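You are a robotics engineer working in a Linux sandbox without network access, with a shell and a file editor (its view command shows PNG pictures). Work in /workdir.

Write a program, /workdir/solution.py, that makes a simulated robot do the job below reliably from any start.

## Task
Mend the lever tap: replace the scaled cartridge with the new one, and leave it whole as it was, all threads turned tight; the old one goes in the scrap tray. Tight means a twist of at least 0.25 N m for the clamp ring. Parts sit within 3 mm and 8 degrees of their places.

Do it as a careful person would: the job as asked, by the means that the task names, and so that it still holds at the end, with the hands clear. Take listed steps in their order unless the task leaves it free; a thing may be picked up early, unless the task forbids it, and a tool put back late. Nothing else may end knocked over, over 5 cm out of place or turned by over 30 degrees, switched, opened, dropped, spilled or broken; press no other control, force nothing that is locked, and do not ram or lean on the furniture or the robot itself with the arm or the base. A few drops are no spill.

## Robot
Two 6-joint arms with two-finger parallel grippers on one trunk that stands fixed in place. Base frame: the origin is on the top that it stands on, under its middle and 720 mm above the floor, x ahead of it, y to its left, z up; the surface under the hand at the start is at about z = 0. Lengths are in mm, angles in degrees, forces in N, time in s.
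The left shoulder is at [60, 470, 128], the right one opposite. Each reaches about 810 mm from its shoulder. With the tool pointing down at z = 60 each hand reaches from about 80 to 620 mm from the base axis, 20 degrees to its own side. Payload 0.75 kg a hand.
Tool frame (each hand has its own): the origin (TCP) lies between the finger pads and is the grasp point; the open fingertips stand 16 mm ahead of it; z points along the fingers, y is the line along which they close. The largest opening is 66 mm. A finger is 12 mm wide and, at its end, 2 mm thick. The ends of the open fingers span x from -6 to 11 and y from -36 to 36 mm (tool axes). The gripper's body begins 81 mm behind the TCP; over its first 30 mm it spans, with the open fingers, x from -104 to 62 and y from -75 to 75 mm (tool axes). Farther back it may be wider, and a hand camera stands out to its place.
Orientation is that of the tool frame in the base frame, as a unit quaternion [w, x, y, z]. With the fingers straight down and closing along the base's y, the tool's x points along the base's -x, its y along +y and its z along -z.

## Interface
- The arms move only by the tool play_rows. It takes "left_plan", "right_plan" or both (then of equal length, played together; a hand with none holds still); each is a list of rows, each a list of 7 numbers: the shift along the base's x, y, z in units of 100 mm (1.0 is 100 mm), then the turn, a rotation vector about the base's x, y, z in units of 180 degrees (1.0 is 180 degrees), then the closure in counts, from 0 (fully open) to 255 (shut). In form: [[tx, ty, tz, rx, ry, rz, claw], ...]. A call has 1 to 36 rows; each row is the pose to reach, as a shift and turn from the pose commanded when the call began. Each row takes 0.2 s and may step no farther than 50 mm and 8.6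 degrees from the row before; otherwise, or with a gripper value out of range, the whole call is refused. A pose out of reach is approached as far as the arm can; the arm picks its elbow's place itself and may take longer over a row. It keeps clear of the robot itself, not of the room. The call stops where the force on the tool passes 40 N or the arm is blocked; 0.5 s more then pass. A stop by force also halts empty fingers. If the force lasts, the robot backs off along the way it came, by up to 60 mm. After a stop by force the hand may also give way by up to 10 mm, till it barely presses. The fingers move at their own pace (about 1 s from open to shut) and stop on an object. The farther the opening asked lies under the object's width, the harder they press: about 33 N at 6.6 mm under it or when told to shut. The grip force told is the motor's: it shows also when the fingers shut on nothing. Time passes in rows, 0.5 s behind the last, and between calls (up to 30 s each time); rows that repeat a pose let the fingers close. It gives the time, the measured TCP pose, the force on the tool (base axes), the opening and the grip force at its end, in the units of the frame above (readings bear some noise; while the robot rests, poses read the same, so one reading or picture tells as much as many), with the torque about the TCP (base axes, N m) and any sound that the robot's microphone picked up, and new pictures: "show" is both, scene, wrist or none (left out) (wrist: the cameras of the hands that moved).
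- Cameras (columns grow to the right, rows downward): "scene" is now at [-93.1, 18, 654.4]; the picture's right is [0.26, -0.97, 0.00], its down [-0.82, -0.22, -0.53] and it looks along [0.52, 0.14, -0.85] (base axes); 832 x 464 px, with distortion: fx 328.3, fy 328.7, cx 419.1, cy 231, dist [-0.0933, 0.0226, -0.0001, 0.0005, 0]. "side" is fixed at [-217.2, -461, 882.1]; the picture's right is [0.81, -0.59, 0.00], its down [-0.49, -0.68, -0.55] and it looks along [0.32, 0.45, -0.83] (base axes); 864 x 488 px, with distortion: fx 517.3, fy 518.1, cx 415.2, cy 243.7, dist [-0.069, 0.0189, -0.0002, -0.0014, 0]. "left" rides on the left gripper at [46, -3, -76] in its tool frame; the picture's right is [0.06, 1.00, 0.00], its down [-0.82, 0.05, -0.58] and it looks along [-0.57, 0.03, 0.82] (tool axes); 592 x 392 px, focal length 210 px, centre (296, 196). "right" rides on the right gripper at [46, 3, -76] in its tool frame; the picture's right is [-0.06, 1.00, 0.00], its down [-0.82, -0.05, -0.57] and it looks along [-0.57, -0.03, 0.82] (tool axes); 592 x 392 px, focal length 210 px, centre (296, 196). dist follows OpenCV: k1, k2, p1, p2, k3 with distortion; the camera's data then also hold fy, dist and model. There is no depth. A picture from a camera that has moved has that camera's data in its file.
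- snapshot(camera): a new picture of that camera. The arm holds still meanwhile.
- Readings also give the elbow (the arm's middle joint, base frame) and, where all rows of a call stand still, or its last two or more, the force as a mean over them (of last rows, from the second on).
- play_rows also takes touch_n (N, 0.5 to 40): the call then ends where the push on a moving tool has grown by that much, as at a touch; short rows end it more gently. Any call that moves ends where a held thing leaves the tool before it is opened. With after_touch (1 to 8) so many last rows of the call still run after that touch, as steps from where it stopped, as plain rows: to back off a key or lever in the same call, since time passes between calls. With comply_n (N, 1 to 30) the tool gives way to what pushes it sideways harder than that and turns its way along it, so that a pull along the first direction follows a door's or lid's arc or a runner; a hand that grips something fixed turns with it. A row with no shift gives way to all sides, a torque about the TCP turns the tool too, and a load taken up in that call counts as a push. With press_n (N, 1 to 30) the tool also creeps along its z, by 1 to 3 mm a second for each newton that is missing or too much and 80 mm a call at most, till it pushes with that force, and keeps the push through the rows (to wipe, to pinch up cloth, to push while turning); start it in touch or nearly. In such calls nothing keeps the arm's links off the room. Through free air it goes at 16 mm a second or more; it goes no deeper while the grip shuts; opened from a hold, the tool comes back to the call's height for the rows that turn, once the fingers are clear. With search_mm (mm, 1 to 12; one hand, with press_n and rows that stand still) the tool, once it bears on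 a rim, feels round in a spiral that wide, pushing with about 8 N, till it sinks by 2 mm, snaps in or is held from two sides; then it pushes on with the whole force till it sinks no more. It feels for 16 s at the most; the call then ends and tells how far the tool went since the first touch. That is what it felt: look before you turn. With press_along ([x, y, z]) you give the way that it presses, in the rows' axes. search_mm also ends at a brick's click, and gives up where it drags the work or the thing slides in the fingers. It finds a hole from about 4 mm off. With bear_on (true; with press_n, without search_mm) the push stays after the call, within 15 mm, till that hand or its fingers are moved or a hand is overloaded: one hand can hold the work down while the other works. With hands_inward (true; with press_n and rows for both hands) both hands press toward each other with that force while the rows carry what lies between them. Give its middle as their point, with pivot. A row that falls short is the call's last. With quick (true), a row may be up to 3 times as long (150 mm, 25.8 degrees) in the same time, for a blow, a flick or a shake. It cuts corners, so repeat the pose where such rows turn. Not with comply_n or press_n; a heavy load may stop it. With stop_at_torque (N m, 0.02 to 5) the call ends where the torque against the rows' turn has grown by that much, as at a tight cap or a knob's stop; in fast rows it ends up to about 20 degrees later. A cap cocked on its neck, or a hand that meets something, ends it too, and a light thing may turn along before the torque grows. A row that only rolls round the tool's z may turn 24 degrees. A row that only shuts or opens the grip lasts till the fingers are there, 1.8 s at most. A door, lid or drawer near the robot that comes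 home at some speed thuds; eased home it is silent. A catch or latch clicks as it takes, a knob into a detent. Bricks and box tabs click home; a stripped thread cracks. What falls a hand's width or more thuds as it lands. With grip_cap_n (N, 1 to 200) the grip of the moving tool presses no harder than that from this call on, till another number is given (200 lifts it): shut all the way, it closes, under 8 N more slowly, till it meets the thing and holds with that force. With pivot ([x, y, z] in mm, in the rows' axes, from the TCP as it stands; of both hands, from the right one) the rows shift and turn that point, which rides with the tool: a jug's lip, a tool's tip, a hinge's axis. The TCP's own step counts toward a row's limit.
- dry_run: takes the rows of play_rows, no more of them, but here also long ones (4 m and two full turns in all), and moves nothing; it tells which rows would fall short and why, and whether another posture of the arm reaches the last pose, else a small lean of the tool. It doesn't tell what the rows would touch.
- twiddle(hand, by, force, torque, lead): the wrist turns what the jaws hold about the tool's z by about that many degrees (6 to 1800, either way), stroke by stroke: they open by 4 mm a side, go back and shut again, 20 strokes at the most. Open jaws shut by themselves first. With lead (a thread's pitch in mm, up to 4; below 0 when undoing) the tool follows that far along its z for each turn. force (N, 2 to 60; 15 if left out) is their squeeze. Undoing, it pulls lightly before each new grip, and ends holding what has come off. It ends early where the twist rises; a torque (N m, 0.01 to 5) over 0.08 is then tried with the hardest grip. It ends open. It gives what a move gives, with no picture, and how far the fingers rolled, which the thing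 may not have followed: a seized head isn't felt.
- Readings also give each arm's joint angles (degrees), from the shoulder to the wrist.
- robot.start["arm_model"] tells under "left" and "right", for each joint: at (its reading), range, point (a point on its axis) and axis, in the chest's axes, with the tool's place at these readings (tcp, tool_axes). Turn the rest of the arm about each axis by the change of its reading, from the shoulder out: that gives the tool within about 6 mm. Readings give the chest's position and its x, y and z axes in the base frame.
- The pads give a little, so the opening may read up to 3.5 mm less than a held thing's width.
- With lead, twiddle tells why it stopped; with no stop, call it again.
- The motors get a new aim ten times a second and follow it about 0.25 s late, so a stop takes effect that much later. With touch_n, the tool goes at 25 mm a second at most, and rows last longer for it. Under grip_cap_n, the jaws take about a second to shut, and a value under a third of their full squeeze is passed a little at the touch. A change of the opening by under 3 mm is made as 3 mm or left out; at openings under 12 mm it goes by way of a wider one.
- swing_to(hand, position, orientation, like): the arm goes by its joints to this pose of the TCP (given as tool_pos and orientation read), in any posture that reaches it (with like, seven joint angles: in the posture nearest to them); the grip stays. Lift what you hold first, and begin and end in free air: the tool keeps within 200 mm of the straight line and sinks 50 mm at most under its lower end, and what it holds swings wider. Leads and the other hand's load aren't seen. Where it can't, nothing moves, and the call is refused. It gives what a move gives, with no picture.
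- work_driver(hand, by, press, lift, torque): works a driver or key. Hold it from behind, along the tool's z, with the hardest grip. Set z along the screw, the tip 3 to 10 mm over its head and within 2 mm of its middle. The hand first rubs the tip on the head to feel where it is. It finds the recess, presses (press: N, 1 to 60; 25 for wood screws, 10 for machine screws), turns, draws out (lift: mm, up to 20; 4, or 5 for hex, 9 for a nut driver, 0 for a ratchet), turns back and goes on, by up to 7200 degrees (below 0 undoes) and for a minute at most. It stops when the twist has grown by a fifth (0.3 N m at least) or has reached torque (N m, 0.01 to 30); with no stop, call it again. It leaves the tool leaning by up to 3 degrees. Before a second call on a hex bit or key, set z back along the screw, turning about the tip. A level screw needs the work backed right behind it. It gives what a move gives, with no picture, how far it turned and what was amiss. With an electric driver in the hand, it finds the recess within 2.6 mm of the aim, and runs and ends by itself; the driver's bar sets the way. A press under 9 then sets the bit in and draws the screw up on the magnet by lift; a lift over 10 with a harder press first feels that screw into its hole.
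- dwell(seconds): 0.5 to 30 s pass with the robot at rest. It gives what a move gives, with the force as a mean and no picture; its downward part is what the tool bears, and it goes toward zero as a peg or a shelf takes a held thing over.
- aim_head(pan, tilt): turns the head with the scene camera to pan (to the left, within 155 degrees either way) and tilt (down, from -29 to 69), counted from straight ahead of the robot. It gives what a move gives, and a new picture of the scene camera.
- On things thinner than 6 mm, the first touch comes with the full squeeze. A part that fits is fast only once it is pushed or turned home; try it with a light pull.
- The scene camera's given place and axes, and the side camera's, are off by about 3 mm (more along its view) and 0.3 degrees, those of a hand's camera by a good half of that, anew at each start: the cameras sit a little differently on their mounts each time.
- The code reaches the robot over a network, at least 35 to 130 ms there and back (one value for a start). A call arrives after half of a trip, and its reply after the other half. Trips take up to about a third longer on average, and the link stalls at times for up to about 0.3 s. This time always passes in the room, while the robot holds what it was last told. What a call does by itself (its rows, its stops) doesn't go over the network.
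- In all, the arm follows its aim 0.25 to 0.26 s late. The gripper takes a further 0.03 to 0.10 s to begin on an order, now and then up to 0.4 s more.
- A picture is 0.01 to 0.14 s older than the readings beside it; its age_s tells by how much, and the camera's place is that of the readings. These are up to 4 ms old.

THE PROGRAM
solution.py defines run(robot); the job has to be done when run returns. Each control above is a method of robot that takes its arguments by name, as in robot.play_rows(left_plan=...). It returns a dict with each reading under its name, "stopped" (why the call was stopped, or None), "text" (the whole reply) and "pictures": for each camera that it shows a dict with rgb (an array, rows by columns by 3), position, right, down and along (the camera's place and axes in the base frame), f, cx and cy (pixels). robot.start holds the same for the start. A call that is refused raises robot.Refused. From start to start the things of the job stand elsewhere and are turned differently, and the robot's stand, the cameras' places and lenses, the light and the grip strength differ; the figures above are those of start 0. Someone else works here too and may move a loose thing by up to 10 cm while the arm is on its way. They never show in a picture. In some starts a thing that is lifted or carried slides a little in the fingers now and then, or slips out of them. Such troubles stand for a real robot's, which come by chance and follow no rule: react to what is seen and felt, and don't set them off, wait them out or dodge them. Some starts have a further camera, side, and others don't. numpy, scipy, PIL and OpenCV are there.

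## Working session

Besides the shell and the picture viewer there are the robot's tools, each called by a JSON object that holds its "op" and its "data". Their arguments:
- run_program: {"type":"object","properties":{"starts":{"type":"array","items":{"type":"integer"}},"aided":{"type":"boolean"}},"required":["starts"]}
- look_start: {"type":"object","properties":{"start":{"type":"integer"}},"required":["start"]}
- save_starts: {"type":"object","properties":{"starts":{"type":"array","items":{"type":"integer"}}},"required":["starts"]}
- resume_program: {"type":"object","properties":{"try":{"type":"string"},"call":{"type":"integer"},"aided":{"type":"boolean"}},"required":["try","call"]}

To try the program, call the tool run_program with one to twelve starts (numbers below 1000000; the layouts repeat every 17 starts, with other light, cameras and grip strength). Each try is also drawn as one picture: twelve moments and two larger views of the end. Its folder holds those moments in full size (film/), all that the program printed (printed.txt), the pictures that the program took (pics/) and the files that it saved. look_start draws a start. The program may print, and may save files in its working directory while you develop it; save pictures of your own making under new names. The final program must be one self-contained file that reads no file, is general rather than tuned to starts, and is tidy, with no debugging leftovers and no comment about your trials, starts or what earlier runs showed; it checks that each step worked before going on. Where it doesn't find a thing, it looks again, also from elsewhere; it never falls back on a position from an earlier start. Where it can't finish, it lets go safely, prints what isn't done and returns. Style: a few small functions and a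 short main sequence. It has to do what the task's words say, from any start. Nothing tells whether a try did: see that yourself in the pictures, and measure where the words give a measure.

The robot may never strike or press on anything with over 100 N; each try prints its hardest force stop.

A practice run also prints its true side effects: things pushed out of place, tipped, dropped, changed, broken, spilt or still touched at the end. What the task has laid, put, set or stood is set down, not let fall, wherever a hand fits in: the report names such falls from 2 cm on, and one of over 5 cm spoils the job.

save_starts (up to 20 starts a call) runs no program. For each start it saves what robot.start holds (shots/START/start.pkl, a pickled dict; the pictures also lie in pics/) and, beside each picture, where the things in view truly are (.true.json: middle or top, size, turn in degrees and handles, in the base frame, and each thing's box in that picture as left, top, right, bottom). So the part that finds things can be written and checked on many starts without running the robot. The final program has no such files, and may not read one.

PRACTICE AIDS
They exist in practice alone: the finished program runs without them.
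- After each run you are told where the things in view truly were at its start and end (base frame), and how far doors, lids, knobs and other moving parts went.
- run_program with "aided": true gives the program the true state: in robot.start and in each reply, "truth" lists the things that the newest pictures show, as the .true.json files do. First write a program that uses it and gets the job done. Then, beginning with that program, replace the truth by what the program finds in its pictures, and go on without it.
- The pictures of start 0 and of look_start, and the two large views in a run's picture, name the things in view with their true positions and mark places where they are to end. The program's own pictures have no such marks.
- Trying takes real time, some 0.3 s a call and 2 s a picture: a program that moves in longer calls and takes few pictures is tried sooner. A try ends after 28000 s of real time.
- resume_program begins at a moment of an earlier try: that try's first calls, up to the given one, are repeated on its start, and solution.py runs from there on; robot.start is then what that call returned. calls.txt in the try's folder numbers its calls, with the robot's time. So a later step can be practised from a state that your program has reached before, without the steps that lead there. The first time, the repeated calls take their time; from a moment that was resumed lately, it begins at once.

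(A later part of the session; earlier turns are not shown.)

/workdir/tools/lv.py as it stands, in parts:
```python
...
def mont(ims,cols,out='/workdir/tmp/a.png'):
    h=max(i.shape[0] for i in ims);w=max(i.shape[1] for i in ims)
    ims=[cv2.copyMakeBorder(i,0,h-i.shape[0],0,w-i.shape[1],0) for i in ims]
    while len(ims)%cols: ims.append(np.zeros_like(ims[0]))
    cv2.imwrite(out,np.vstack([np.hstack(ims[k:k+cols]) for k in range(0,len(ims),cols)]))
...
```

{"op": "run_program", "data": {"starts": [103,104,105,106,107,108,109,110,111,112,113,114], "aided": false}}

```text
start 103: the program ran to its end; ended at 634 s after 379 calls; force stops 0; side effects: none; picture: runs/045_start103/film.png
truly, at the start (base frame, mm): new cartridge middle [25.0, -99.0, 37.0], turned 123.0 degrees; dome cover middle [123.0, -20.0, 113.0], turned -90.0 degrees; tap handle middle [123.0, -57.0, 139.0], turned -90.0 degrees; tap scrap top [138.0, 240.0, 4.0], turned -90.0 degrees; lever tap leaflet middle [408.0, -171.0, 133.0], turned -110.0 degrees; scrap tray middle [138.0, 240.0, 14.0], turned -90.0 degrees
truly, at the end (base frame, mm): new cartridge middle [123.0, -20.0, 104.0], turned -98.0 degrees; clamp ring middle [123.0, -20.0, 106.0], turned 63.0 degrees; dome cover middle [123.0, -20.0, 113.0], turned -83.0 degrees; tap handle middle [123.0, -57.0, 139.0], turned -90.0 degrees; scaled cartridge middle [134.0, 242.0, 41.0], turned -89.0 degrees; tap scrap top [138.0, 240.0, 4.0], turned -90.0 degrees; scrap tray middle [138.0, 240.0, 14.0], turned -90.0 degrees; lever tap leaflet middle [408.0, -171.0, 133.0], turned -110.0 degrees
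The tap is mended.

start 104: the program ran to its end; ended at 810 s after 472 calls; force stops 0; side effects: none; picture: runs/045_start104/film.png
truly, at the start (base frame, mm): new cartridge middle [13.0, -119.0, 37.0], turned -159.0 degrees; dome cover middle [123.0, 30.0, 113.0], turned -90.0 degrees; tap handle middle [123.0, -7.0, 139.0], turned -90.0 degrees; tap scrap top [138.0, 290.0, 4.0], turned -90.0 degrees; lever tap leaflet middle [379.0, 25.0, 133.0], turned -88.0 degrees; scrap tray middle [138.0, 290.0, 14.0], turned -90.0 degrees
truly, at the end (base frame, mm): new cartridge middle [123.0, 30.0, 104.0], turned -105.0 degrees; clamp ring middle [123.0, 30.0, 106.0], turned -12.0 degrees; dome cover middle [123.0, 30.0, 113.0], turned -90.0 degrees; tap handle middle [122.0, -7.0, 139.0], turned -91.0 degrees; scaled cartridge middle [137.0, 290.0, 41.0], turned -82.0 degrees; tap scrap top [138.0, 290.0, 4.0], turned -90.0 degrees; scrap tray middle [138.0, 290.0, 14.0], turned -90.0 degrees; lever tap leaflet middle [379.0, 25.0, 133.0], turned -88.0 degrees
The tap is mended.

start 105: the program ran to its end; ended at 771 s after 420 calls; force stops 0; side effects: none; picture: runs/045_start105/film.png
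truly, at the start (base frame, mm): new cartridge middle [256.0, -117.0, 37.0], turned 107.0 degrees; dome cover middle [173.0, -20.0, 113.0], turned -90.0 degrees; tap handle middle [173.0, -57.0, 139.0], turned -90.0 degrees; tap scrap top [188.0, 240.0, 4.0], turned -90.0 degrees; lever tap leaflet middle [483.0, 18.0, 133.0], turned -96.0 degrees; scrap tray middle [188.0, 240.0, 14.0], turned -90.0 degrees
truly, at the end (base frame, mm): new cartridge middle [173.0, -20.0, 104.0], turned 148.0 degrees; clamp ring middle [173.0, -20.0, 106.0], turned -55.0 degrees; dome cover middle [173.0, -20.0, 113.0], turned -91.0 degrees; tap handle middle [172.0, -57.0, 139.0], turned -91.0 degrees; scaled cartridge middle [186.0, 238.0, 41.0], turned -90.0 degrees; tap scrap top [188.0, 240.0, 4.0], turned -90.0 degrees; scrap tray middle [188.0, 240.0, 14.0], turned -90.0 degrees
The tap is mended.

start 106: the program ran to its end; ended at 622 s after 393 calls; force stops 0; side effects: none; picture: runs/045_start106/film.png
truly, at the start (base frame, mm): new cartridge middle [102.0, -348.0, 37.0], turned 30.0 degrees; dome cover middle [173.0, -20.0, 113.0], turned -90.0 degrees; tap handle middle [173.0, -57.0, 139.0], turned -90.0 degrees; tap scrap top [188.0, 240.0, 4.0], turned -90.0 degrees; lever tap leaflet middle [419.0, -133.0, 133.0], turned -86.0 degrees; scrap tray middle [188.0, 240.0, 14.0], turned -90.0 degrees
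truly, at the end (base frame, mm): new cartridge middle [173.0, -20.0, 104.0], turned 52.0 degrees; clamp ring middle [173.0, -20.0, 106.0], turned 47.0 degrees; dome cover middle [173.0, -20.0, 113.0], turned -90.0 degrees; tap handle middle [172.0, -57.0, 139.0], turned -91.0 degrees; scaled cartridge middle [189.0, 242.0, 41.0], turned -88.0 degrees; tap scrap top [188.0, 240.0, 4.0], turned -90.0 degrees; scrap tray middle [188.0, 240.0, 14.0], turned -90.0 degrees; lever tap leaflet middle [419.0, -133.0, 133.0], turned -86.0 degrees
The tap is mended.

start 107: the program ran to its end; ended at 595 s after 362 calls; force stops 0; side effects: none; picture: runs/045_start107/film.png
truly, at the start (base frame, mm): new cartridge middle [35.0, -240.0, 37.0], turned -94.0 degrees; dome cover middle [173.0, -70.0, 113.0], turned -90.0 degrees; tap handle middle [173.0, -107.0, 139.0], turned -90.0 degrees; tap scrap top [188.0, 190.0, 4.0], turned -90.0 degrees; lever tap leaflet middle [427.0, -179.0, 133.0], turned -108.0 degrees
truly, at the end (base frame, mm): new cartridge middle [173.0, -70.0, 104.0], turned -97.0 degrees; clamp ring middle [173.0, -70.0, 106.0], turned 60.0 degrees; dome cover middle [173.0, -70.0, 113.0], turned -91.0 degrees; tap handle middle [172.0, -107.0, 139.0], turned -91.0 degrees; scaled cartridge middle [184.0, 189.0, 41.0], turned -87.0 degrees; tap scrap top [188.0, 190.0, 4.0], turned -90.0 degrees; scrap tray middle [188.0, 190.0, 14.0], turned -90.0 degrees; lever tap leaflet middle [427.0, -179.0, 133.0], turned -108.0 degrees
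The tap is mended.

start 108: the program ran to its end; ended at 733 s after 435 calls; force stops 0; side effects: none; picture: runs/045_start108/film.png
truly, at the start (base frame, mm): new cartridge middle [34.0, -182.0, 37.0], turned -104.0 degrees; dome cover middle [173.0, -20.0, 113.0], turned -90.0 degrees; tap handle middle [173.0, -57.0, 139.0], turned -90.0 degrees; tap scrap top [188.0, 240.0, 4.0], turned -90.0 degrees; lever tap leaflet middle [417.0, -98.0, 133.0], turned -96.0 degrees; scrap tray middle [188.0, 240.0, 14.0], turned -90.0 degrees
truly, at the end (base frame, mm): new cartridge middle [173.0, -20.0, 104.0], turned -103.0 degrees; clamp ring middle [173.0, -20.0, 106.0], turned 61.0 degrees; dome cover middle [173.0, -20.0, 113.0], turned -91.0 degrees; tap handle middle [172.0, -57.0, 139.0], turned -91.0 degrees; scaled cartridge middle [189.0, 241.0, 41.0], turned -87.0 degrees; tap scrap top [188.0, 240.0, 4.0], turned -90.0 degrees; scrap tray middle [188.0, 240.0, 14.0], turned -90.0 degrees; lever tap leaflet middle [417.0, -98.0, 133.0], turned -96.0 degrees
The tap is mended.

start 109: the program ran to its end; ended at 617 s after 368 calls; force stops 0; side effects: none; picture: runs/045_start109/film.png
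truly, at the start (base frame, mm): new cartridge middle [158.0, -242.0, 37.0], turned -106.0 degrees; dome cover middle [173.0, -20.0, 113.0], turned -90.0 degrees; tap handle middle [173.0, -57.0, 139.0], turned -90.0 degrees; tap scrap top [188.0, 240.0, 4.0], turned -90.0 degrees; lever tap leaflet middle [464.0, -152.0, 133.0], turned -88.0 degrees; scrap tray middle [188.0, 240.0, 14.0], turned -90.0 degrees
truly, at the end (base frame, mm): new cartridge middle [173.0, -20.0, 104.0], turned -96.0 degrees; clamp ring middle [173.0, -20.0, 106.0], turned -116.0 degrees; dome cover middle [173.0, -20.0, 113.0], turned -91.0 degrees; tap handle middle [172.0, -57.0, 139.0], turned -91.0 degrees; scaled cartridge middle [185.0, 242.0, 41.0], turned -87.0 degrees; tap scrap top [188.0, 240.0, 4.0], turned -90.0 degrees; scrap tray middle [188.0, 240.0, 14.0], turned -90.0 degrees; lever tap leaflet middle [464.0, -152.0, 133.0], turned -88.0 degrees
The tap is mended.

start 110: the program ran to its end; ended at 662 s after 402 calls; force stops 0; side effects: none; picture: runs/045_start110/film.png
truly, at the start (base frame, mm): new cartridge middle [71.0, -221.0, 37.0], turned -34.0 degrees; dome cover middle [123.0, 30.0, 113.0], turned -90.0 degrees; tap handle middle [123.0, -7.0, 139.0], turned -90.0 degrees; tap scrap top [138.0, 290.0, 4.0], turned -90.0 degrees; lever tap leaflet middle [405.0, 55.0, 133.0], turned -92.0 degrees; scrap tray middle [138.0, 290.0, 14.0], turned -90.0 degrees
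truly, at the end (base frame, mm): new cartridge middle [123.0, 30.0, 104.0], turned -42.0 degrees; clamp ring middle [123.0, 30.0, 106.0], turned -58.0 degrees; dome cover middle [123.0, 30.0, 113.0], turned -97.0 degrees; tap handle middle [122.0, -7.0, 139.0], turned -91.0 degrees; scaled cartridge middle [135.0, 289.0, 41.0], turned -89.0 degrees; tap scrap top [138.0, 290.0, 4.0], turned -90.0 degrees; scrap tray middle [138.0, 290.0, 14.0], turned -90.0 degrees; lever tap leaflet middle [405.0, 55.0, 133.0], turned -92.0 degrees
The tap is mended.

start 111: the program ran to its end; ended at 732 s after 448 calls; force stops 0; side effects: none; picture: runs/045_start111/film.png
truly, at the start (base frame, mm): new cartridge middle [38.0, -253.0, 37.0], turned 86.0 degrees; dome cover middle [123.0, 30.0, 113.0], turned -90.0 degrees; tap handle middle [123.0, -7.0, 139.0], turned -90.0 degrees; tap scrap top [138.0, 290.0, 4.0], turned -90.0 degrees; lever tap leaflet middle [414.0, 100.0, 133.0], turned -107.0 degrees; scrap tray middle [138.0, 290.0, 14.0], turned -90.0 degrees
truly, at the end (base frame, mm): new cartridge middle [123.0, 30.0, 104.0], turned 86.0 degrees; dome cover middle [123.0, 30.0, 113.0], turned -93.0 degrees; tap handle middle [122.0, -7.0, 139.0], turned -92.0 degrees; scaled cartridge middle [137.0, 292.0, 41.0], turned -84.0 degrees; tap scrap top [138.0, 290.0, 4.0], turned -90.0 degrees; scrap tray middle [138.0, 290.0, 14.0], turned -90.0 degrees; lever tap leaflet middle [414.0, 100.0, 133.0], turned -107.0 degrees
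The tap is mended.

start 112: the program ran to its end; ended at 639 s after 356 calls; force stops 0; side effects: none; picture: runs/045_start112/film.png
truly, at the start (base frame, mm): new cartridge middle [141.0, -245.0, 37.0], turned -66.0 degrees; dome cover middle [173.0, -70.0, 113.0], turned -90.0 degrees; tap handle middle [173.0, -107.0, 139.0], turned -90.0 degrees; tap scrap top [188.0, 190.0, 4.0], turned -90.0 degrees; lever tap leaflet middle [432.0, -174.0, 133.0], turned -102.0 degrees; scrap tray middle [188.0, 190.0, 14.0], turned -90.0 degrees
truly, at the end (base frame, mm): new cartridge middle [173.0, -70.0, 104.0], turned 28.0 degrees; clamp ring middle [173.0, -70.0, 106.0], turned 61.0 degrees; dome cover middle [173.0, -70.0, 113.0], turned -91.0 degrees; tap handle middle [172.0, -107.0, 139.0], turned -91.0 degrees; scaled cartridge middle [178.0, 203.0, 41.0], turned -90.0 degrees; tap scrap top [188.0, 190.0, 4.0], turned -90.0 degrees; scrap tray middle [188.0, 190.0, 14.0], turned -90.0 degrees; lever tap leaflet middle [432.0, -174.0, 133.0], turned -102.0 degrees
The tap is mended.

start 113: the program ran to its end; ended at 634 s after 400 calls; force stops 0; side effects: none; picture: runs/045_start113/film.png
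truly, at the start (base frame, mm): new cartridge middle [220.0, -221.0, 37.0], turned 77.0 degrees; dome cover middle [123.0, -20.0, 113.0], turned -90.0 degrees; tap handle middle [123.0, -57.0, 139.0], turned -90.0 degrees; tap scrap top [138.0, 240.0, 4.0], turned -90.0 degrees; lever tap leaflet middle [425.0, -29.0, 133.0], turned -77.0 degrees; scrap tray middle [138.0, 240.0, 14.0], turned -90.0 degrees
truly, at the end (base frame, mm): new cartridge middle [123.0, -20.0, 104.0], turned 77.0 degrees; clamp ring middle [123.0, -20.0, 106.0], turned 62.0 degrees; dome cover middle [123.0, -20.0, 113.0], turned -92.0 degrees; tap handle middle [123.0, -57.0, 139.0], turned -90.0 degrees; scaled cartridge middle [135.0, 239.0, 41.0], turned -86.0 degrees; tap scrap top [138.0, 240.0, 4.0], turned -90.0 degrees; scrap tray middle [138.0, 240.0, 14.0], turned -90.0 degrees
The tap is mended.

start 114: the program ran to its end; ended at 669 s after 395 calls; force stops 0; side effects: none; picture: runs/045_start114/film.png
truly, at the start (base frame, mm): new cartridge middle [62.0, -56.0, 37.0], turned 88.0 degrees; dome cover middle [173.0, 30.0, 113.0], turned -90.0 degrees; tap handle middle [173.0, -7.0, 139.0], turned -90.0 degrees; tap scrap top [188.0, 290.0, 4.0], turned -90.0 degrees; scrap tray middle [188.0, 290.0, 14.0], turned -90.0 degrees; lever tap leaflet middle [443.0, -62.0, 133.0], turned -107.0 degrees
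truly, at the end (base frame, mm): new cartridge middle [173.0, 30.0, 104.0], turned 66.0 degrees; clamp ring middle [173.0, 30.0, 106.0], turned -51.0 degrees; dome cover middle [173.0, 30.0, 113.0], turned -91.0 degrees; tap handle middle [173.0, -7.0, 139.0], turned -91.0 degrees; scaled cartridge middle [189.0, 288.0, 41.0], turned -87.0 degrees; tap scrap top [188.0, 290.0, 4.0], turned -90.0 degrees; scrap tray middle [188.0, 290.0, 14.0], turned -90.0 degrees; lever tap leaflet middle [443.0, -62.0, 133.0], turned -107.0 degrees
The tap is mended.
```

View /workdir/runs/045_start112/film.png

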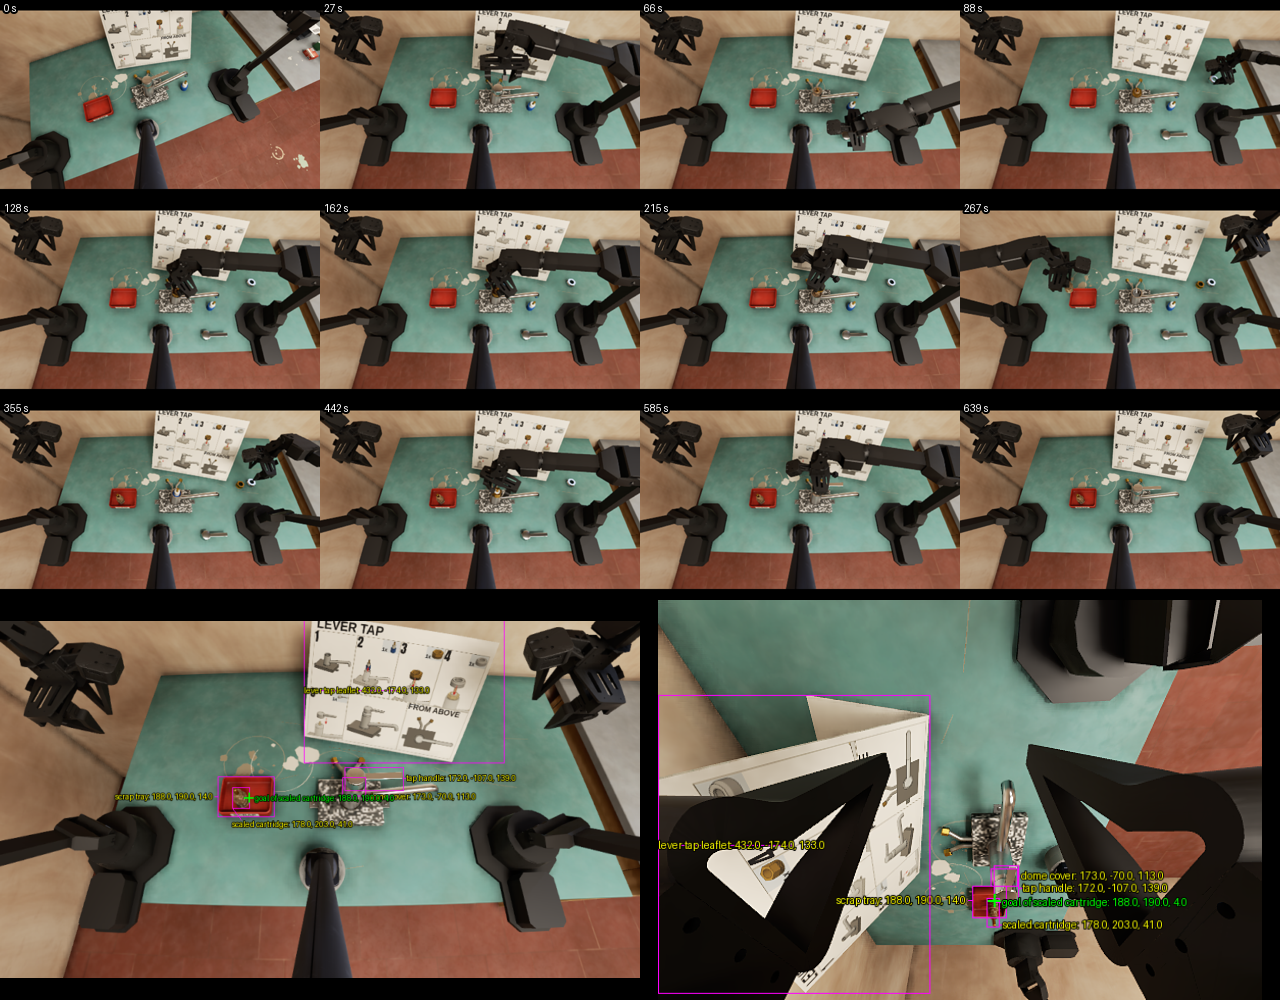

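```bash
cd /workdir; cmp solution.py old/solution_v4g_final.py && cmp solution.py runs/045_start114/solution.py && echo same; for s in $(seq 103 114); do d=runs/045_start$s; echo "$s: $(ls $d/pics/*.png | sed 's/.*\///; s/.png//' | sort -n | grep -v '^000' | sed 's/_scene/S/; s/_right/r/; s/_left/l/' | sed 's/^0*//' | tr '\n' ' ')"; done
```

```text
same
103: 5S 9r 11r 13r 16r 19r 29S 38r 45r 54S 63r 67r 137S 145r 149l 151l 153l 155l 158l 168l 173l 181r 191r 202r 230r 235r 239r 250r 312r 316r 319r 327r 347r 365r 370r 375r 383r 411r 425r 
104: 5S 8r 11r 13r 16r 19r 28S 37r 44r 51S 60r 64r 148S 157r 160r 194r 202S 209r 213l 215l 217l 219l 222l 234l 243l 249l 255r 260r 270r 305r 309r 313r 322r 409r 414r 417r 424r 437r 453r 458r 462r 473r 496r 520r 
105: 5S 8r 10r 12r 15r 18r 26S 34S 39r 42r 46r 50r 56S 65r 69r 141S 149r 153l 155l 158l 160l 164l 174l 179l 187r 191r 200r 225r 230r 233r 241r 330r 335r 338r 344r 369r 392r 412r 417r 420r 427r 447r 464r 
106: 5S 8r 10r 12r 15r 18r 27S 36r 40r 45S 54r 58r 134S 142r 147l 149l 151l 153l 159l 170l 176l 183r 186r 199r 205r 208r 217r 247r 251r 255r 269r 340r 346r 349r 357r 376r 384r 390r 393r 401r 424r 438r 
107: 5S 8r 10r 12r 15r 18r 24S 33r 40r 48S 57r 60r 128S 136r 140l 142l 144l 146l 150l 161l 166l 173r 177r 192r 214r 218r 221r 230r 315r 320r 323r 333r 351r 361r 366r 369r 379r 394r 407r 
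108: 5S 8r 10r 12r 15r 17r 25S 34r 40r 48S 57r 62r 136S 144r 149l 151l 153l 155l 158l 168l 174l 182r 186r 194r 219r 256r 260r 265r 273r 354r 360r 363r 372r 396r 409r 428r 433r 436r 444r 470r 483r 
109: 5S 8r 10r 12r 15r 18r 28S 37r 42r 48S 57r 60r 133S 141r 145l 147l 149l 151l 154l 165l 170l 177r 180r 188r 208r 214r 218r 226r 315r 319r 322r 329r 345r 359r 364r 368r 375r 398r 413r 
110: 5S 8r 10r 12r 15r 18r 33S 42r 47r 52S 61r 64r 149S 157r 160l 163l 165l 167l 170l 181l 187l 195r 200r 209r 240r 245r 248r 257r 342r 347r 350r 356r 376r 392r 397r 400r 408r 429r 448r 
111: 5S 9r 11r 13r 16r 19r 29S 39r 44r 55S 63r 67r 150S 158r 162l 164l 166l 168l 171l 182l 188l 195r 200r 213r 241r 246r 249r 251S 255r 257r 262r 274r 279r 282r 293r 382r 387r 392r 401r 422r 434r 439r 442r 451r 473r 493r 
112: 5S 8r 10r 12r 15r 18r 24S 33r 39r 45S 54r 57r 130S 138r 143l 145l 147l 149l 152l 164l 166S 173l 179r 184r 192r 220r 225r 229r 235r 303r 307r 310r 316r 331r 348r 353r 356r 364r 385r 400r 
113: 5S 8r 10r 12r 15r 18r 32S 41r 47r 56S 65r 69r 145S 153r 157l 159l 161l 163l 165l 176l 182l 189r 192r 200r 231r 236r 239r 241S 245r 247r 253r 260r 338r 342r 345r 352r 365r 383r 387r 390r 402r 427r 447r 
114: 5S 8r 10r 12r 15r 18r 30S 39r 44r 53S 62r 66r 149S 157r 161l 163l 165l 167l 169l 180l 186l 193r 197r 206r 235r 240r 243r 252r 329r 335r 339r 347r 371r 385r 390r 393r 404r 421r 441r 
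```

```bash
cd /workdir/tools; python3 - <<'E'
from lv import *
def im(s,n):
    a=cv2.imread(f'/workdir/runs/045_start{s}/pics/{n}.png')
    if 'scene' in n: a=a[90:400,290:760]
    a=cv2.resize(a,(330,218));cv2.putText(a,f'{s} {n}',(3,14),0,.5,(0,255,255));return a
rows={104:'148_scene 157_right 160_right 202_scene',105:'026_scene 034_scene 039_right 046_right',106:'183_right 186_right 199_right 205_right',111:'246_right 249_right 251_scene 262_right',113:'236_right 239_right 241_scene 253_right'}
mont([im(s,n) for s,ns in rows.items() for n in ns.split()],4)
E
cd ..; sed -n 20,34p runs/045_start105/calls.txt | tr '\n' ';'; echo; sed -n 130,150p runs/045_start104/calls.txt | tr '\n' ';'
```

```text
20 44.8 s snapshot;21 47.3 s dry_run;22 52.4 s play_rows;23 54.0 s play_rows;24 57.5 s play_rows;25 60.3 s play_rows;26 60.5 s snapshot;27 70.4 s dry_run;28 70.6 s dry_run;29 73.6 s play_rows;30 73.8 s snapshot;31 77.0 s play_rows;32 77.2 s snapshot;33 107.3 s dry_run;34 111.0 s play_rows;
130 247.3 s play_rows;131 248.4 s play_rows;132 248.4 s snapshot;133 249.5 s play_rows;134 252.7 s play_rows;135 253.9 s play_rows;136 254.9 s play_rows;137 256.2 s play_rows;138 257.2 s play_rows;139 258.4 s play_rows;140 259.4 s play_rows;141 260.4 s play_rows;142 262.2 s play_rows;143 263.2 s play_rows;144 264.4 s play_rows;145 265.6 s play_rows;146 267.8 s play_rows;147 269.2 s play_rows;148 270.9 s play_rows;149 272.7 s play_rows;150 274.4 s play_rows;
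```

View /workdir/tmp/a.png

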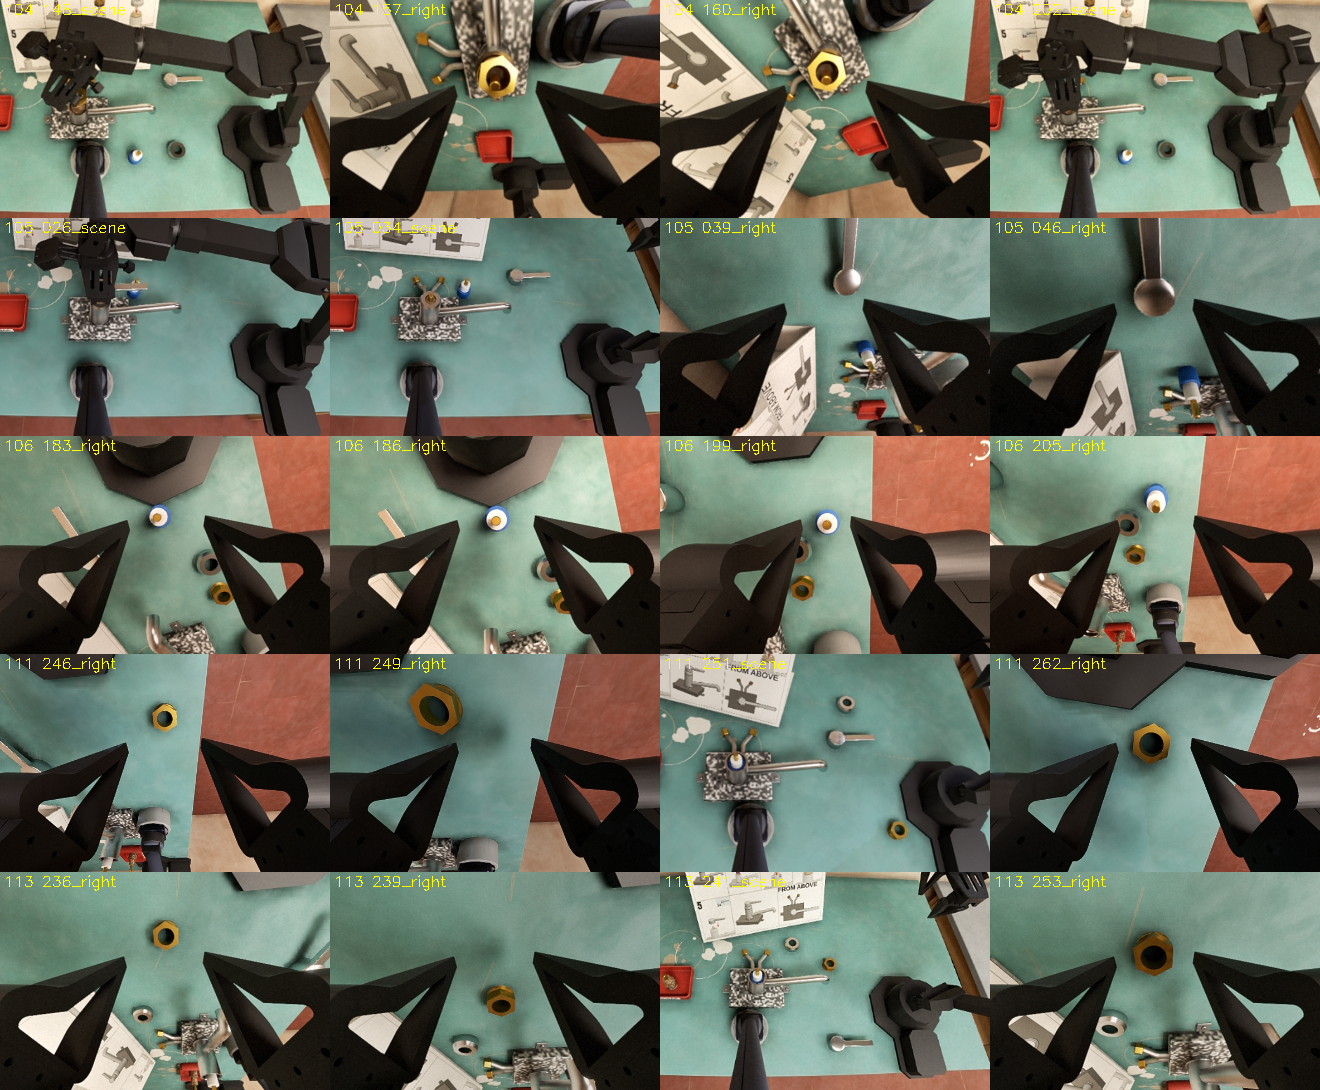

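{"op": "run_program", "data": {"starts": [115,116,117,118,119,120,121,122,123,124,125,126], "aided": false}}

```text
start 115: the program ran to its end; ended at 703 s after 406 calls; force stops 0; side effects: none; picture: runs/046_start115/film.png
truly, at the start (base frame, mm): new cartridge middle [47.0, -322.0, 37.0], turned 55.0 degrees; dome cover middle [123.0, 30.0, 113.0], turned -90.0 degrees; tap handle middle [123.0, -7.0, 139.0], turned -90.0 degrees; tap scrap top [138.0, 290.0, 4.0], turned -90.0 degrees; lever tap leaflet middle [417.0, -19.0, 133.0], turned -84.0 degrees; scrap tray middle [138.0, 290.0, 14.0], turned -90.0 degrees
truly, at the end (base frame, mm): new cartridge middle [123.0, 30.0, 104.0], turned 56.0 degrees; clamp ring middle [123.0, 30.0, 106.0], turned 63.0 degrees; dome cover middle [123.0, 30.0, 113.0], turned -91.0 degrees; tap handle middle [122.0, -7.0, 139.0], turned -91.0 degrees; scaled cartridge middle [136.0, 291.0, 41.0], turned -91.0 degrees; tap scrap top [138.0, 290.0, 4.0], turned -90.0 degrees; scrap tray middle [138.0, 290.0, 14.0], turned -90.0 degrees
The tap is mended.

start 116: the program ran to its end; ended at 629 s after 391 calls; force stops 0; side effects: none; picture: runs/046_start116/film.png
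truly, at the start (base frame, mm): new cartridge middle [110.0, -265.0, 37.0], turned 172.0 degrees; dome cover middle [173.0, -20.0, 113.0], turned -90.0 degrees; tap handle middle [173.0, -57.0, 139.0], turned -90.0 degrees; tap scrap top [188.0, 240.0, 4.0], turned -90.0 degrees; lever tap leaflet middle [479.0, 18.0, 133.0], turned -75.0 degrees; scrap tray middle [188.0, 240.0, 14.0], turned -90.0 degrees
truly, at the end (base frame, mm): new cartridge middle [173.0, -20.0, 104.0], turned 164.0 degrees; clamp ring middle [173.0, -20.0, 106.0], turned -58.0 degrees; dome cover middle [173.0, -20.0, 113.0], turned -92.0 degrees; tap handle middle [172.0, -57.0, 139.0], turned -92.0 degrees; scaled cartridge middle [188.0, 238.0, 41.0], turned -88.0 degrees; tap scrap top [188.0, 240.0, 4.0], turned -90.0 degrees; scrap tray middle [188.0, 240.0, 14.0], turned -90.0 degrees
The tap is mended.

start 117: the program ran to its end; ended at 659 s after 417 calls; force stops 0; side effects: none; picture: runs/046_start117/film.png
truly, at the start (base frame, mm): new cartridge middle [212.0, -251.0, 37.0], turned -8.0 degrees; dome cover middle [173.0, -20.0, 113.0], turned -90.0 degrees; tap handle middle [173.0, -57.0, 139.0], turned -90.0 degrees; tap scrap top [188.0, 240.0, 4.0], turned -90.0 degrees; lever tap leaflet middle [454.0, -74.0, 133.0], turned -74.0 degrees; scrap tray middle [188.0, 240.0, 14.0], turned -90.0 degrees
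truly, at the end (base frame, mm): new cartridge middle [173.0, -20.0, 104.0], turned -11.0 degrees; clamp ring middle [173.0, -20.0, 106.0], turned 59.0 degrees; dome cover middle [173.0, -20.0, 113.0], turned -101.0 degrees; tap handle middle [172.0, -57.0, 139.0], turned -91.0 degrees; scaled cartridge middle [187.0, 241.0, 41.0], turned -86.0 degrees; tap scrap top [188.0, 240.0, 4.0], turned -90.0 degrees; scrap tray middle [188.0, 240.0, 14.0], turned -90.0 degrees; lever tap leaflet middle [454.0, -74.0, 133.0], turned -74.0 degrees
The tap is mended.

start 118: the program ran to its end; ended at 626 s after 368 calls; force stops 0; side effects: none; picture: runs/046_start118/film.png
truly, at the start (base frame, mm): new cartridge middle [152.0, -268.0, 37.0], turned -152.0 degrees; dome cover middle [123.0, -70.0, 113.0], turned -90.0 degrees; tap handle middle [123.0, -107.0, 139.0], turned -90.0 degrees; tap scrap top [138.0, 190.0, 4.0], turned -90.0 degrees; lever tap leaflet middle [390.0, -139.0, 133.0], turned -102.0 degrees
truly, at the end (base frame, mm): new cartridge middle [123.0, -70.0, 104.0], turned 146.0 degrees; clamp ring middle [123.0, -70.0, 106.0], turned 61.0 degrees; dome cover middle [123.0, -70.0, 113.0], turned -20.0 degrees; tap handle middle [122.0, -107.0, 139.0], turned -91.0 degrees; scaled cartridge middle [135.0, 191.0, 41.0], turned -88.0 degrees; tap scrap top [138.0, 190.0, 4.0], turned -90.0 degrees; scrap tray middle [138.0, 190.0, 14.0], turned -90.0 degrees; lever tap leaflet middle [390.0, -139.0, 133.0], turned -102.0 degrees
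The tap is mended.

start 119: the program ran to its end; ended at 661 s after 381 calls; force stops 0; side effects: none; picture: runs/046_start119/film.png
truly, at the start (base frame, mm): new cartridge middle [101.0, -281.0, 37.0], turned 159.0 degrees; dome cover middle [123.0, -20.0, 113.0], turned -90.0 degrees; tap handle middle [123.0, -57.0, 139.0], turned -90.0 degrees; tap scrap top [138.0, 240.0, 4.0], turned -90.0 degrees; lever tap leaflet middle [383.0, 50.0, 133.0], turned -79.0 degrees; scrap tray middle [138.0, 240.0, 14.0], turned -90.0 degrees
truly, at the end (base frame, mm): new cartridge middle [123.0, -20.0, 104.0], turned 153.0 degrees; clamp ring middle [123.0, -20.0, 106.0], turned -58.0 degrees; dome cover middle [123.0, -20.0, 113.0], turned -101.0 degrees; tap handle middle [123.0, -57.0, 139.0], turned -91.0 degrees; scaled cartridge middle [139.0, 236.0, 41.0], turned -81.0 degrees; tap scrap top [138.0, 240.0, 4.0], turned -90.0 degrees; scrap tray middle [138.0, 240.0, 14.0], turned -90.0 degrees; lever tap leaflet middle [383.0, 50.0, 133.0], turned -79.0 degrees
The tap is mended.

start 120: the program ran to its end; ended at 660 s after 389 calls; force stops 0; side effects: none; picture: runs/046_start120/film.png
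truly, at the start (base frame, mm): new cartridge middle [25.0, -99.0, 37.0], turned 123.0 degrees; dome cover middle [123.0, -20.0, 113.0], turned -90.0 degrees; tap handle middle [123.0, -57.0, 139.0], turned -90.0 degrees; tap scrap top [138.0, 240.0, 4.0], turned -90.0 degrees; lever tap leaflet middle [408.0, -171.0, 133.0], turned -110.0 degrees; scrap tray middle [138.0, 240.0, 14.0], turned -90.0 degrees
truly, at the end (base frame, mm): new cartridge middle [123.0, -20.0, 104.0], turned -99.0 degrees; clamp ring middle [123.0, -20.0, 106.0], turned 61.0 degrees; dome cover middle [123.0, -20.0, 113.0], turned -90.0 degrees; tap handle middle [123.0, -57.0, 139.0], turned -89.0 degrees; scaled cartridge middle [135.0, 239.0, 41.0], turned -90.0 degrees; tap scrap top [138.0, 240.0, 4.0], turned -90.0 degrees; scrap tray middle [138.0, 240.0, 14.0], turned -90.0 degrees; lever tap leaflet middle [408.0, -171.0, 133.0], turned -110.0 degrees
The tap is mended.

start 121: the program ran to its end; ended at 664 s after 415 calls; force stops 0; side effects: none; picture: runs/046_start121/film.png
truly, at the start (base frame, mm): new cartridge middle [13.0, -119.0, 37.0], turned -159.0 degrees; dome cover middle [123.0, 30.0, 113.0], turned -90.0 degrees; tap handle middle [123.0, -7.0, 139.0], turned -90.0 degrees; tap scrap top [138.0, 290.0, 4.0], turned -90.0 degrees; lever tap leaflet middle [379.0, 25.0, 133.0], turned -88.0 degrees; scrap tray middle [138.0, 290.0, 14.0], turned -90.0 degrees
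truly, at the end (base frame, mm): new cartridge middle [123.0, 30.0, 104.0], turned -113.0 degrees; clamp ring middle [123.0, 30.0, 106.0], turned 173.0 degrees; dome cover middle [123.0, 30.0, 113.0], turned -92.0 degrees; tap handle middle [122.0, -7.0, 139.0], turned -92.0 degrees; scaled cartridge middle [135.0, 288.0, 41.0], turned -89.0 degrees; tap scrap top [138.0, 290.0, 4.0], turned -90.0 degrees; scrap tray middle [138.0, 290.0, 14.0], turned -90.0 degrees; lever tap leaflet middle [379.0, 25.0, 133.0], turned -88.0 degrees
The tap is mended.

start 122: the program ran to its end; ended at 614 s after 360 calls; force stops 0; side effects: none; picture: runs/046_start122/film.png
truly, at the start (base frame, mm): new cartridge middle [256.0, -117.0, 37.0], turned 107.0 degrees; dome cover middle [173.0, -20.0, 113.0], turned -90.0 degrees; tap handle middle [173.0, -57.0, 139.0], turned -90.0 degrees; tap scrap top [188.0, 240.0, 4.0], turned -90.0 degrees; lever tap leaflet middle [483.0, 18.0, 133.0], turned -96.0 degrees; scrap tray middle [188.0, 240.0, 14.0], turned -90.0 degrees
truly, at the end (base frame, mm): new cartridge middle [173.0, -20.0, 104.0], turned 158.0 degrees; clamp ring middle [173.0, -20.0, 106.0], turned 55.0 degrees; dome cover middle [173.0, -20.0, 113.0], turned -90.0 degrees; tap handle middle [173.0, -57.0, 139.0], turned -90.0 degrees; scaled cartridge middle [187.0, 239.0, 41.0], turned -88.0 degrees; tap scrap top [188.0, 240.0, 4.0], turned -90.0 degrees; scrap tray middle [188.0, 240.0, 14.0], turned -90.0 degrees
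The tap is mended.

start 123: the program ran to its end; ended at 620 s after 391 calls; force stops 0; side effects: none; picture: runs/046_start123/film.png
truly, at the start (base frame, mm): new cartridge middle [102.0, -348.0, 37.0], turned 30.0 degrees; dome cover middle [173.0, -20.0, 113.0], turned -90.0 degrees; tap handle middle [173.0, -57.0, 139.0], turned -90.0 degrees; tap scrap top [188.0, 240.0, 4.0], turned -90.0 degrees; lever tap leaflet middle [419.0, -133.0, 133.0], turned -86.0 degrees; scrap tray middle [188.0, 240.0, 14.0], turned -90.0 degrees
truly, at the end (base frame, mm): new cartridge middle [173.0, -20.0, 104.0], turned 53.0 degrees; clamp ring middle [173.0, -20.0, 106.0], turned 62.0 degrees; dome cover middle [173.0, -20.0, 113.0], turned -91.0 degrees; tap handle middle [172.0, -57.0, 139.0], turned -91.0 degrees; scaled cartridge middle [187.0, 241.0, 41.0], turned -88.0 degrees; tap scrap top [188.0, 240.0, 4.0], turned -90.0 degrees; scrap tray middle [188.0, 240.0, 14.0], turned -90.0 degrees; lever tap leaflet middle [419.0, -133.0, 133.0], turned -86.0 degrees
The tap is mended.

start 124: the program ran to its end; ended at 968 s after 510 calls; force stops 0; side effects: none; picture: runs/046_start124/film.png
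truly, at the start (base frame, mm): new cartridge middle [35.0, -240.0, 37.0], turned -94.0 degrees; dome cover middle [173.0, -70.0, 113.0], turned -90.0 degrees; tap handle middle [173.0, -107.0, 139.0], turned -90.0 degrees; tap scrap top [188.0, 190.0, 4.0], turned -90.0 degrees; lever tap leaflet middle [427.0, -179.0, 133.0], turned -108.0 degrees
truly, at the end (base frame, mm): new cartridge middle [173.0, -70.0, 104.0], turned -94.0 degrees; dome cover middle [173.0, -70.0, 113.0], turned -100.0 degrees; tap handle middle [172.0, -107.0, 139.0], turned -91.0 degrees; scaled cartridge middle [187.0, 188.0, 41.0], turned -88.0 degrees; tap scrap top [188.0, 190.0, 4.0], turned -90.0 degrees; lever tap leaflet middle [427.0, -179.0, 133.0], turned -108.0 degrees; scrap tray middle [188.0, 190.0, 14.0], turned -90.0 degrees
The tap is mended.

start 125: the program ran to its end; ended at 932 s after 485 calls; force stops 0; side effects: none; picture: runs/046_start125/film.png
truly, at the start (base frame, mm): new cartridge middle [34.0, -182.0, 37.0], turned -104.0 degrees; dome cover middle [173.0, -20.0, 113.0], turned -90.0 degrees; tap handle middle [173.0, -57.0, 139.0], turned -90.0 degrees; tap scrap top [188.0, 240.0, 4.0], turned -90.0 degrees; lever tap leaflet middle [417.0, -98.0, 133.0], turned -96.0 degrees; scrap tray middle [188.0, 240.0, 14.0], turned -90.0 degrees
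truly, at the end (base frame, mm): new cartridge middle [173.0, -20.0, 104.0], turned 124.0 degrees; dome cover middle [173.0, -20.0, 113.0], turned -91.0 degrees; tap handle middle [172.0, -57.0, 139.0], turned -91.0 degrees; scaled cartridge middle [190.0, 239.0, 41.0], turned -90.0 degrees; tap scrap top [188.0, 240.0, 4.0], turned -90.0 degrees; scrap tray middle [188.0, 240.0, 14.0], turned -90.0 degrees; lever tap leaflet middle [417.0, -98.0, 133.0], turned -96.0 degrees
The tap is mended.

start 126: the program ran to its end; ended at 621 s after 367 calls; force stops 0; side effects: none; picture: runs/046_start126/film.png
truly, at the start (base frame, mm): new cartridge middle [158.0, -242.0, 37.0], turned -106.0 degrees; dome cover middle [173.0, -20.0, 113.0], turned -90.0 degrees; tap handle middle [173.0, -57.0, 139.0], turned -90.0 degrees; tap scrap top [188.0, 240.0, 4.0], turned -90.0 degrees; lever tap leaflet middle [464.0, -152.0, 133.0], turned -88.0 degrees; scrap tray middle [188.0, 240.0, 14.0], turned -90.0 degrees
truly, at the end (base frame, mm): new cartridge middle [173.0, -20.0, 104.0], turned -93.0 degrees; clamp ring middle [173.0, -20.0, 106.0], turned -50.0 degrees; dome cover middle [173.0, -20.0, 113.0], turned -91.0 degrees; tap handle middle [172.0, -57.0, 139.0], turned -91.0 degrees; scaled cartridge middle [187.0, 240.0, 41.0], turned -89.0 degrees; tap scrap top [188.0, 240.0, 4.0], turned -90.0 degrees; scrap tray middle [188.0, 240.0, 14.0], turned -90.0 degrees; lever tap leaflet middle [464.0, -152.0, 133.0], turned -88.0 degrees
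The tap is mended.
```

```bash
cd /workdir; cmp solution.py runs/046_start126/solution.py && cmp solution.py runs/045_start103/solution.py && echo same; grep -nE "^(import|from) " solution.py; grep -cE "DEV|open\(|truth" solution.py; for s in $(seq 115 126); do d=runs/046_start$s; echo "$s: $(ls $d/pics/*.png | sed 's/.*\///; s/.png//' | sort -n | grep -v '^000' | sed 's/_scene/S/; s/_right/r/; s/_left/l/' | sed 's/^0*//' | tr '\n' ' ')"; done
```

```text
same
8:from contextlib import suppress
9:from dataclasses import dataclass, replace
10:from itertools import product
11:from typing import Callable
13:import cv2
14:import numpy as np
15:from scipy.ndimage import gaussian_filter1d
16:from scipy.spatial.transform import Rotation
0
115: 5S 8r 10r 12r 15r 18r 25S 34r 40r 46S 55r 59r 134S 142r 145l 149l 151l 153l 156l 167l 174l 181r 185r 195r 223r 228r 232r 241r 317r 323r 326r 328S 332r 334r 338r 347r 367r 386r 391r 396r 405r 432r 450r 
116: 5S 9r 11r 13r 16r 19r 31S 40r 44r 51S 60r 63r 138S 146r 150l 153l 155l 157l 161l 175l 180l 188r 191r 202r 223r 228r 232r 240r 319r 325r 328r 336r 359r 373r 378r 381r 390r 420r 435r 
117: 5S 8r 10r 12r 15r 19r 29S 38r 43r 53S 62r 67r 137S 146r 150l 152l 154l 156l 160l 171l 176l 183r 187r 195r 223r 247r 252r 257r 269r 345r 351r 355r 360r 382r 399r 404r 407r 419r 447r 463r 
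118: 5S 8r 10r 12r 15r 18r 26S 35r 39r 45S 54r 57r 123S 131r 136l 138l 140l 142l 146l 156l 161l 168r 171r 180r 208r 213r 216r 226r 293r 297r 300r 303S 308r 310r 313r 324r 328r 331r 338r 352r 367r 371r 374r 382r 397r 413r 
119: 5S 8r 10r 12r 15r 18r 27S 36r 40r 50S 59r 63r 136S 144r 147l 151l 153l 155l 158l 167l 173l 180r 185r 192r 216r 222r 225r 236r 329r 334r 337r 343r 364r 379r 385r 389r 396r 411r 426r 
120: 5S 8r 10r 12r 15r 19r 28S 37r 43r 52S 61r 65r 141S 149r 152l 155l 157l 159l 162l 172l 178l 185r 191r 199r 228r 233r 236r 247r 328r 332r 335r 340r 363r 377r 383r 386r 393r 416r 434r 
121: 5S 8r 10r 12r 15r 19r 29S 38r 43r 50S 59r 65r 151S 159r 162l 164l 167l 169l 171l 179l 185l 193r 199r 211r 236r 242r 246r 254r 349r 355r 358r 366r 383r 397r 403r 407r 413r 441r 460r 
122: 5S 8r 10r 12r 15r 18r 29S 38r 44r 50S 59r 64r 134S 142r 147l 149l 151l 153l 157l 168l 173l 181r 185r 194r 218r 222r 225r 236r 307r 311r 314r 322r 340r 353r 357r 360r 368r 387r 404r 
123: 5S 9r 11r 13r 16r 19r 30S 39r 46r 52S 61r 65r 141S 149r 152l 154l 157l 159l 162l 172l 178l 184r 187r 203r 205r 209r 217r 248r 252r 255r 266r 343r 347r 350r 357r 372r 385r 389r 392r 401r 420r 435r 
124: 5S 8r 10r 12r 15r 18r 26S 35r 41r 51S 60r 62r 128S 133S 139r 141r 157r 162S 177r 180r 183r 188l 190l 192l 194l 196l 206l 212l 218r 221r 232r 259r 264r 268r 276r 352r 356r 359r 366r 387r 402r 407r 410r 412S 416r 418r 424r 438S 442r 444r 449r 461r 466r 470r 480S 484r 486r 491r 510r 512r 515r 523r 545r 558r 
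125: 5S 8r 10r 12r 15r 19r 31S 39S 46r 48r 53r 63S 77r 79r 84r 89r 96S 104r 108r 176S 183r 188l 190l 192l 194l 199l 208l 213l 220r 223r 234S 238r 240r 244r 263r 265r 268r 275r 305r 330r 335r 339r 348r 424r 429r 433r 440r 454r 471r 476r 480r 486r 513r 530r 
126: 5S 9r 11r 13r 16r 19r 31S 40r 45r 51S 60r 65r 139S 147r 151l 153l 155l 157l 159l 169l 175l 182r 185r 194r 221r 226r 229r 235r 313r 318r 321r 326r 339r 355r 361r 364r 373r 397r 412r 
```

```bash
cd /workdir/tools; python3 - <<'E'
from lv import *
def im(s,n):
    a=cv2.imread(f'/workdir/runs/046_start{s}/pics/{n}.png')
    if 'scene' in n: a=a[90:400,290:760]
    a=cv2.resize(a,(270,178));cv2.putText(a,f'{s} {n}',(3,14),0,.5,(0,255,255));return a
rows=[(115,'323_right 326_right 328_scene 332_right 338_right'),(118,'297_right 300_right 303_scene 313_right 328_right'),
(124,'128_scene 133_scene 139_right 157_right 162_scene'),(124,'407_right 410_right 412_scene 424_right 438_scene'),(124,'461_right 470_right 480_scene 491_right 515_right'),
(125,'031_scene 039_scene 053_right 063_scene 084_right'),(125,'220_right 223_right 234_scene 244_right 268_right')]
mont([im(s,n) for s,ns in rows for n in ns.split()],5)
E
```

```text
(no output)
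```

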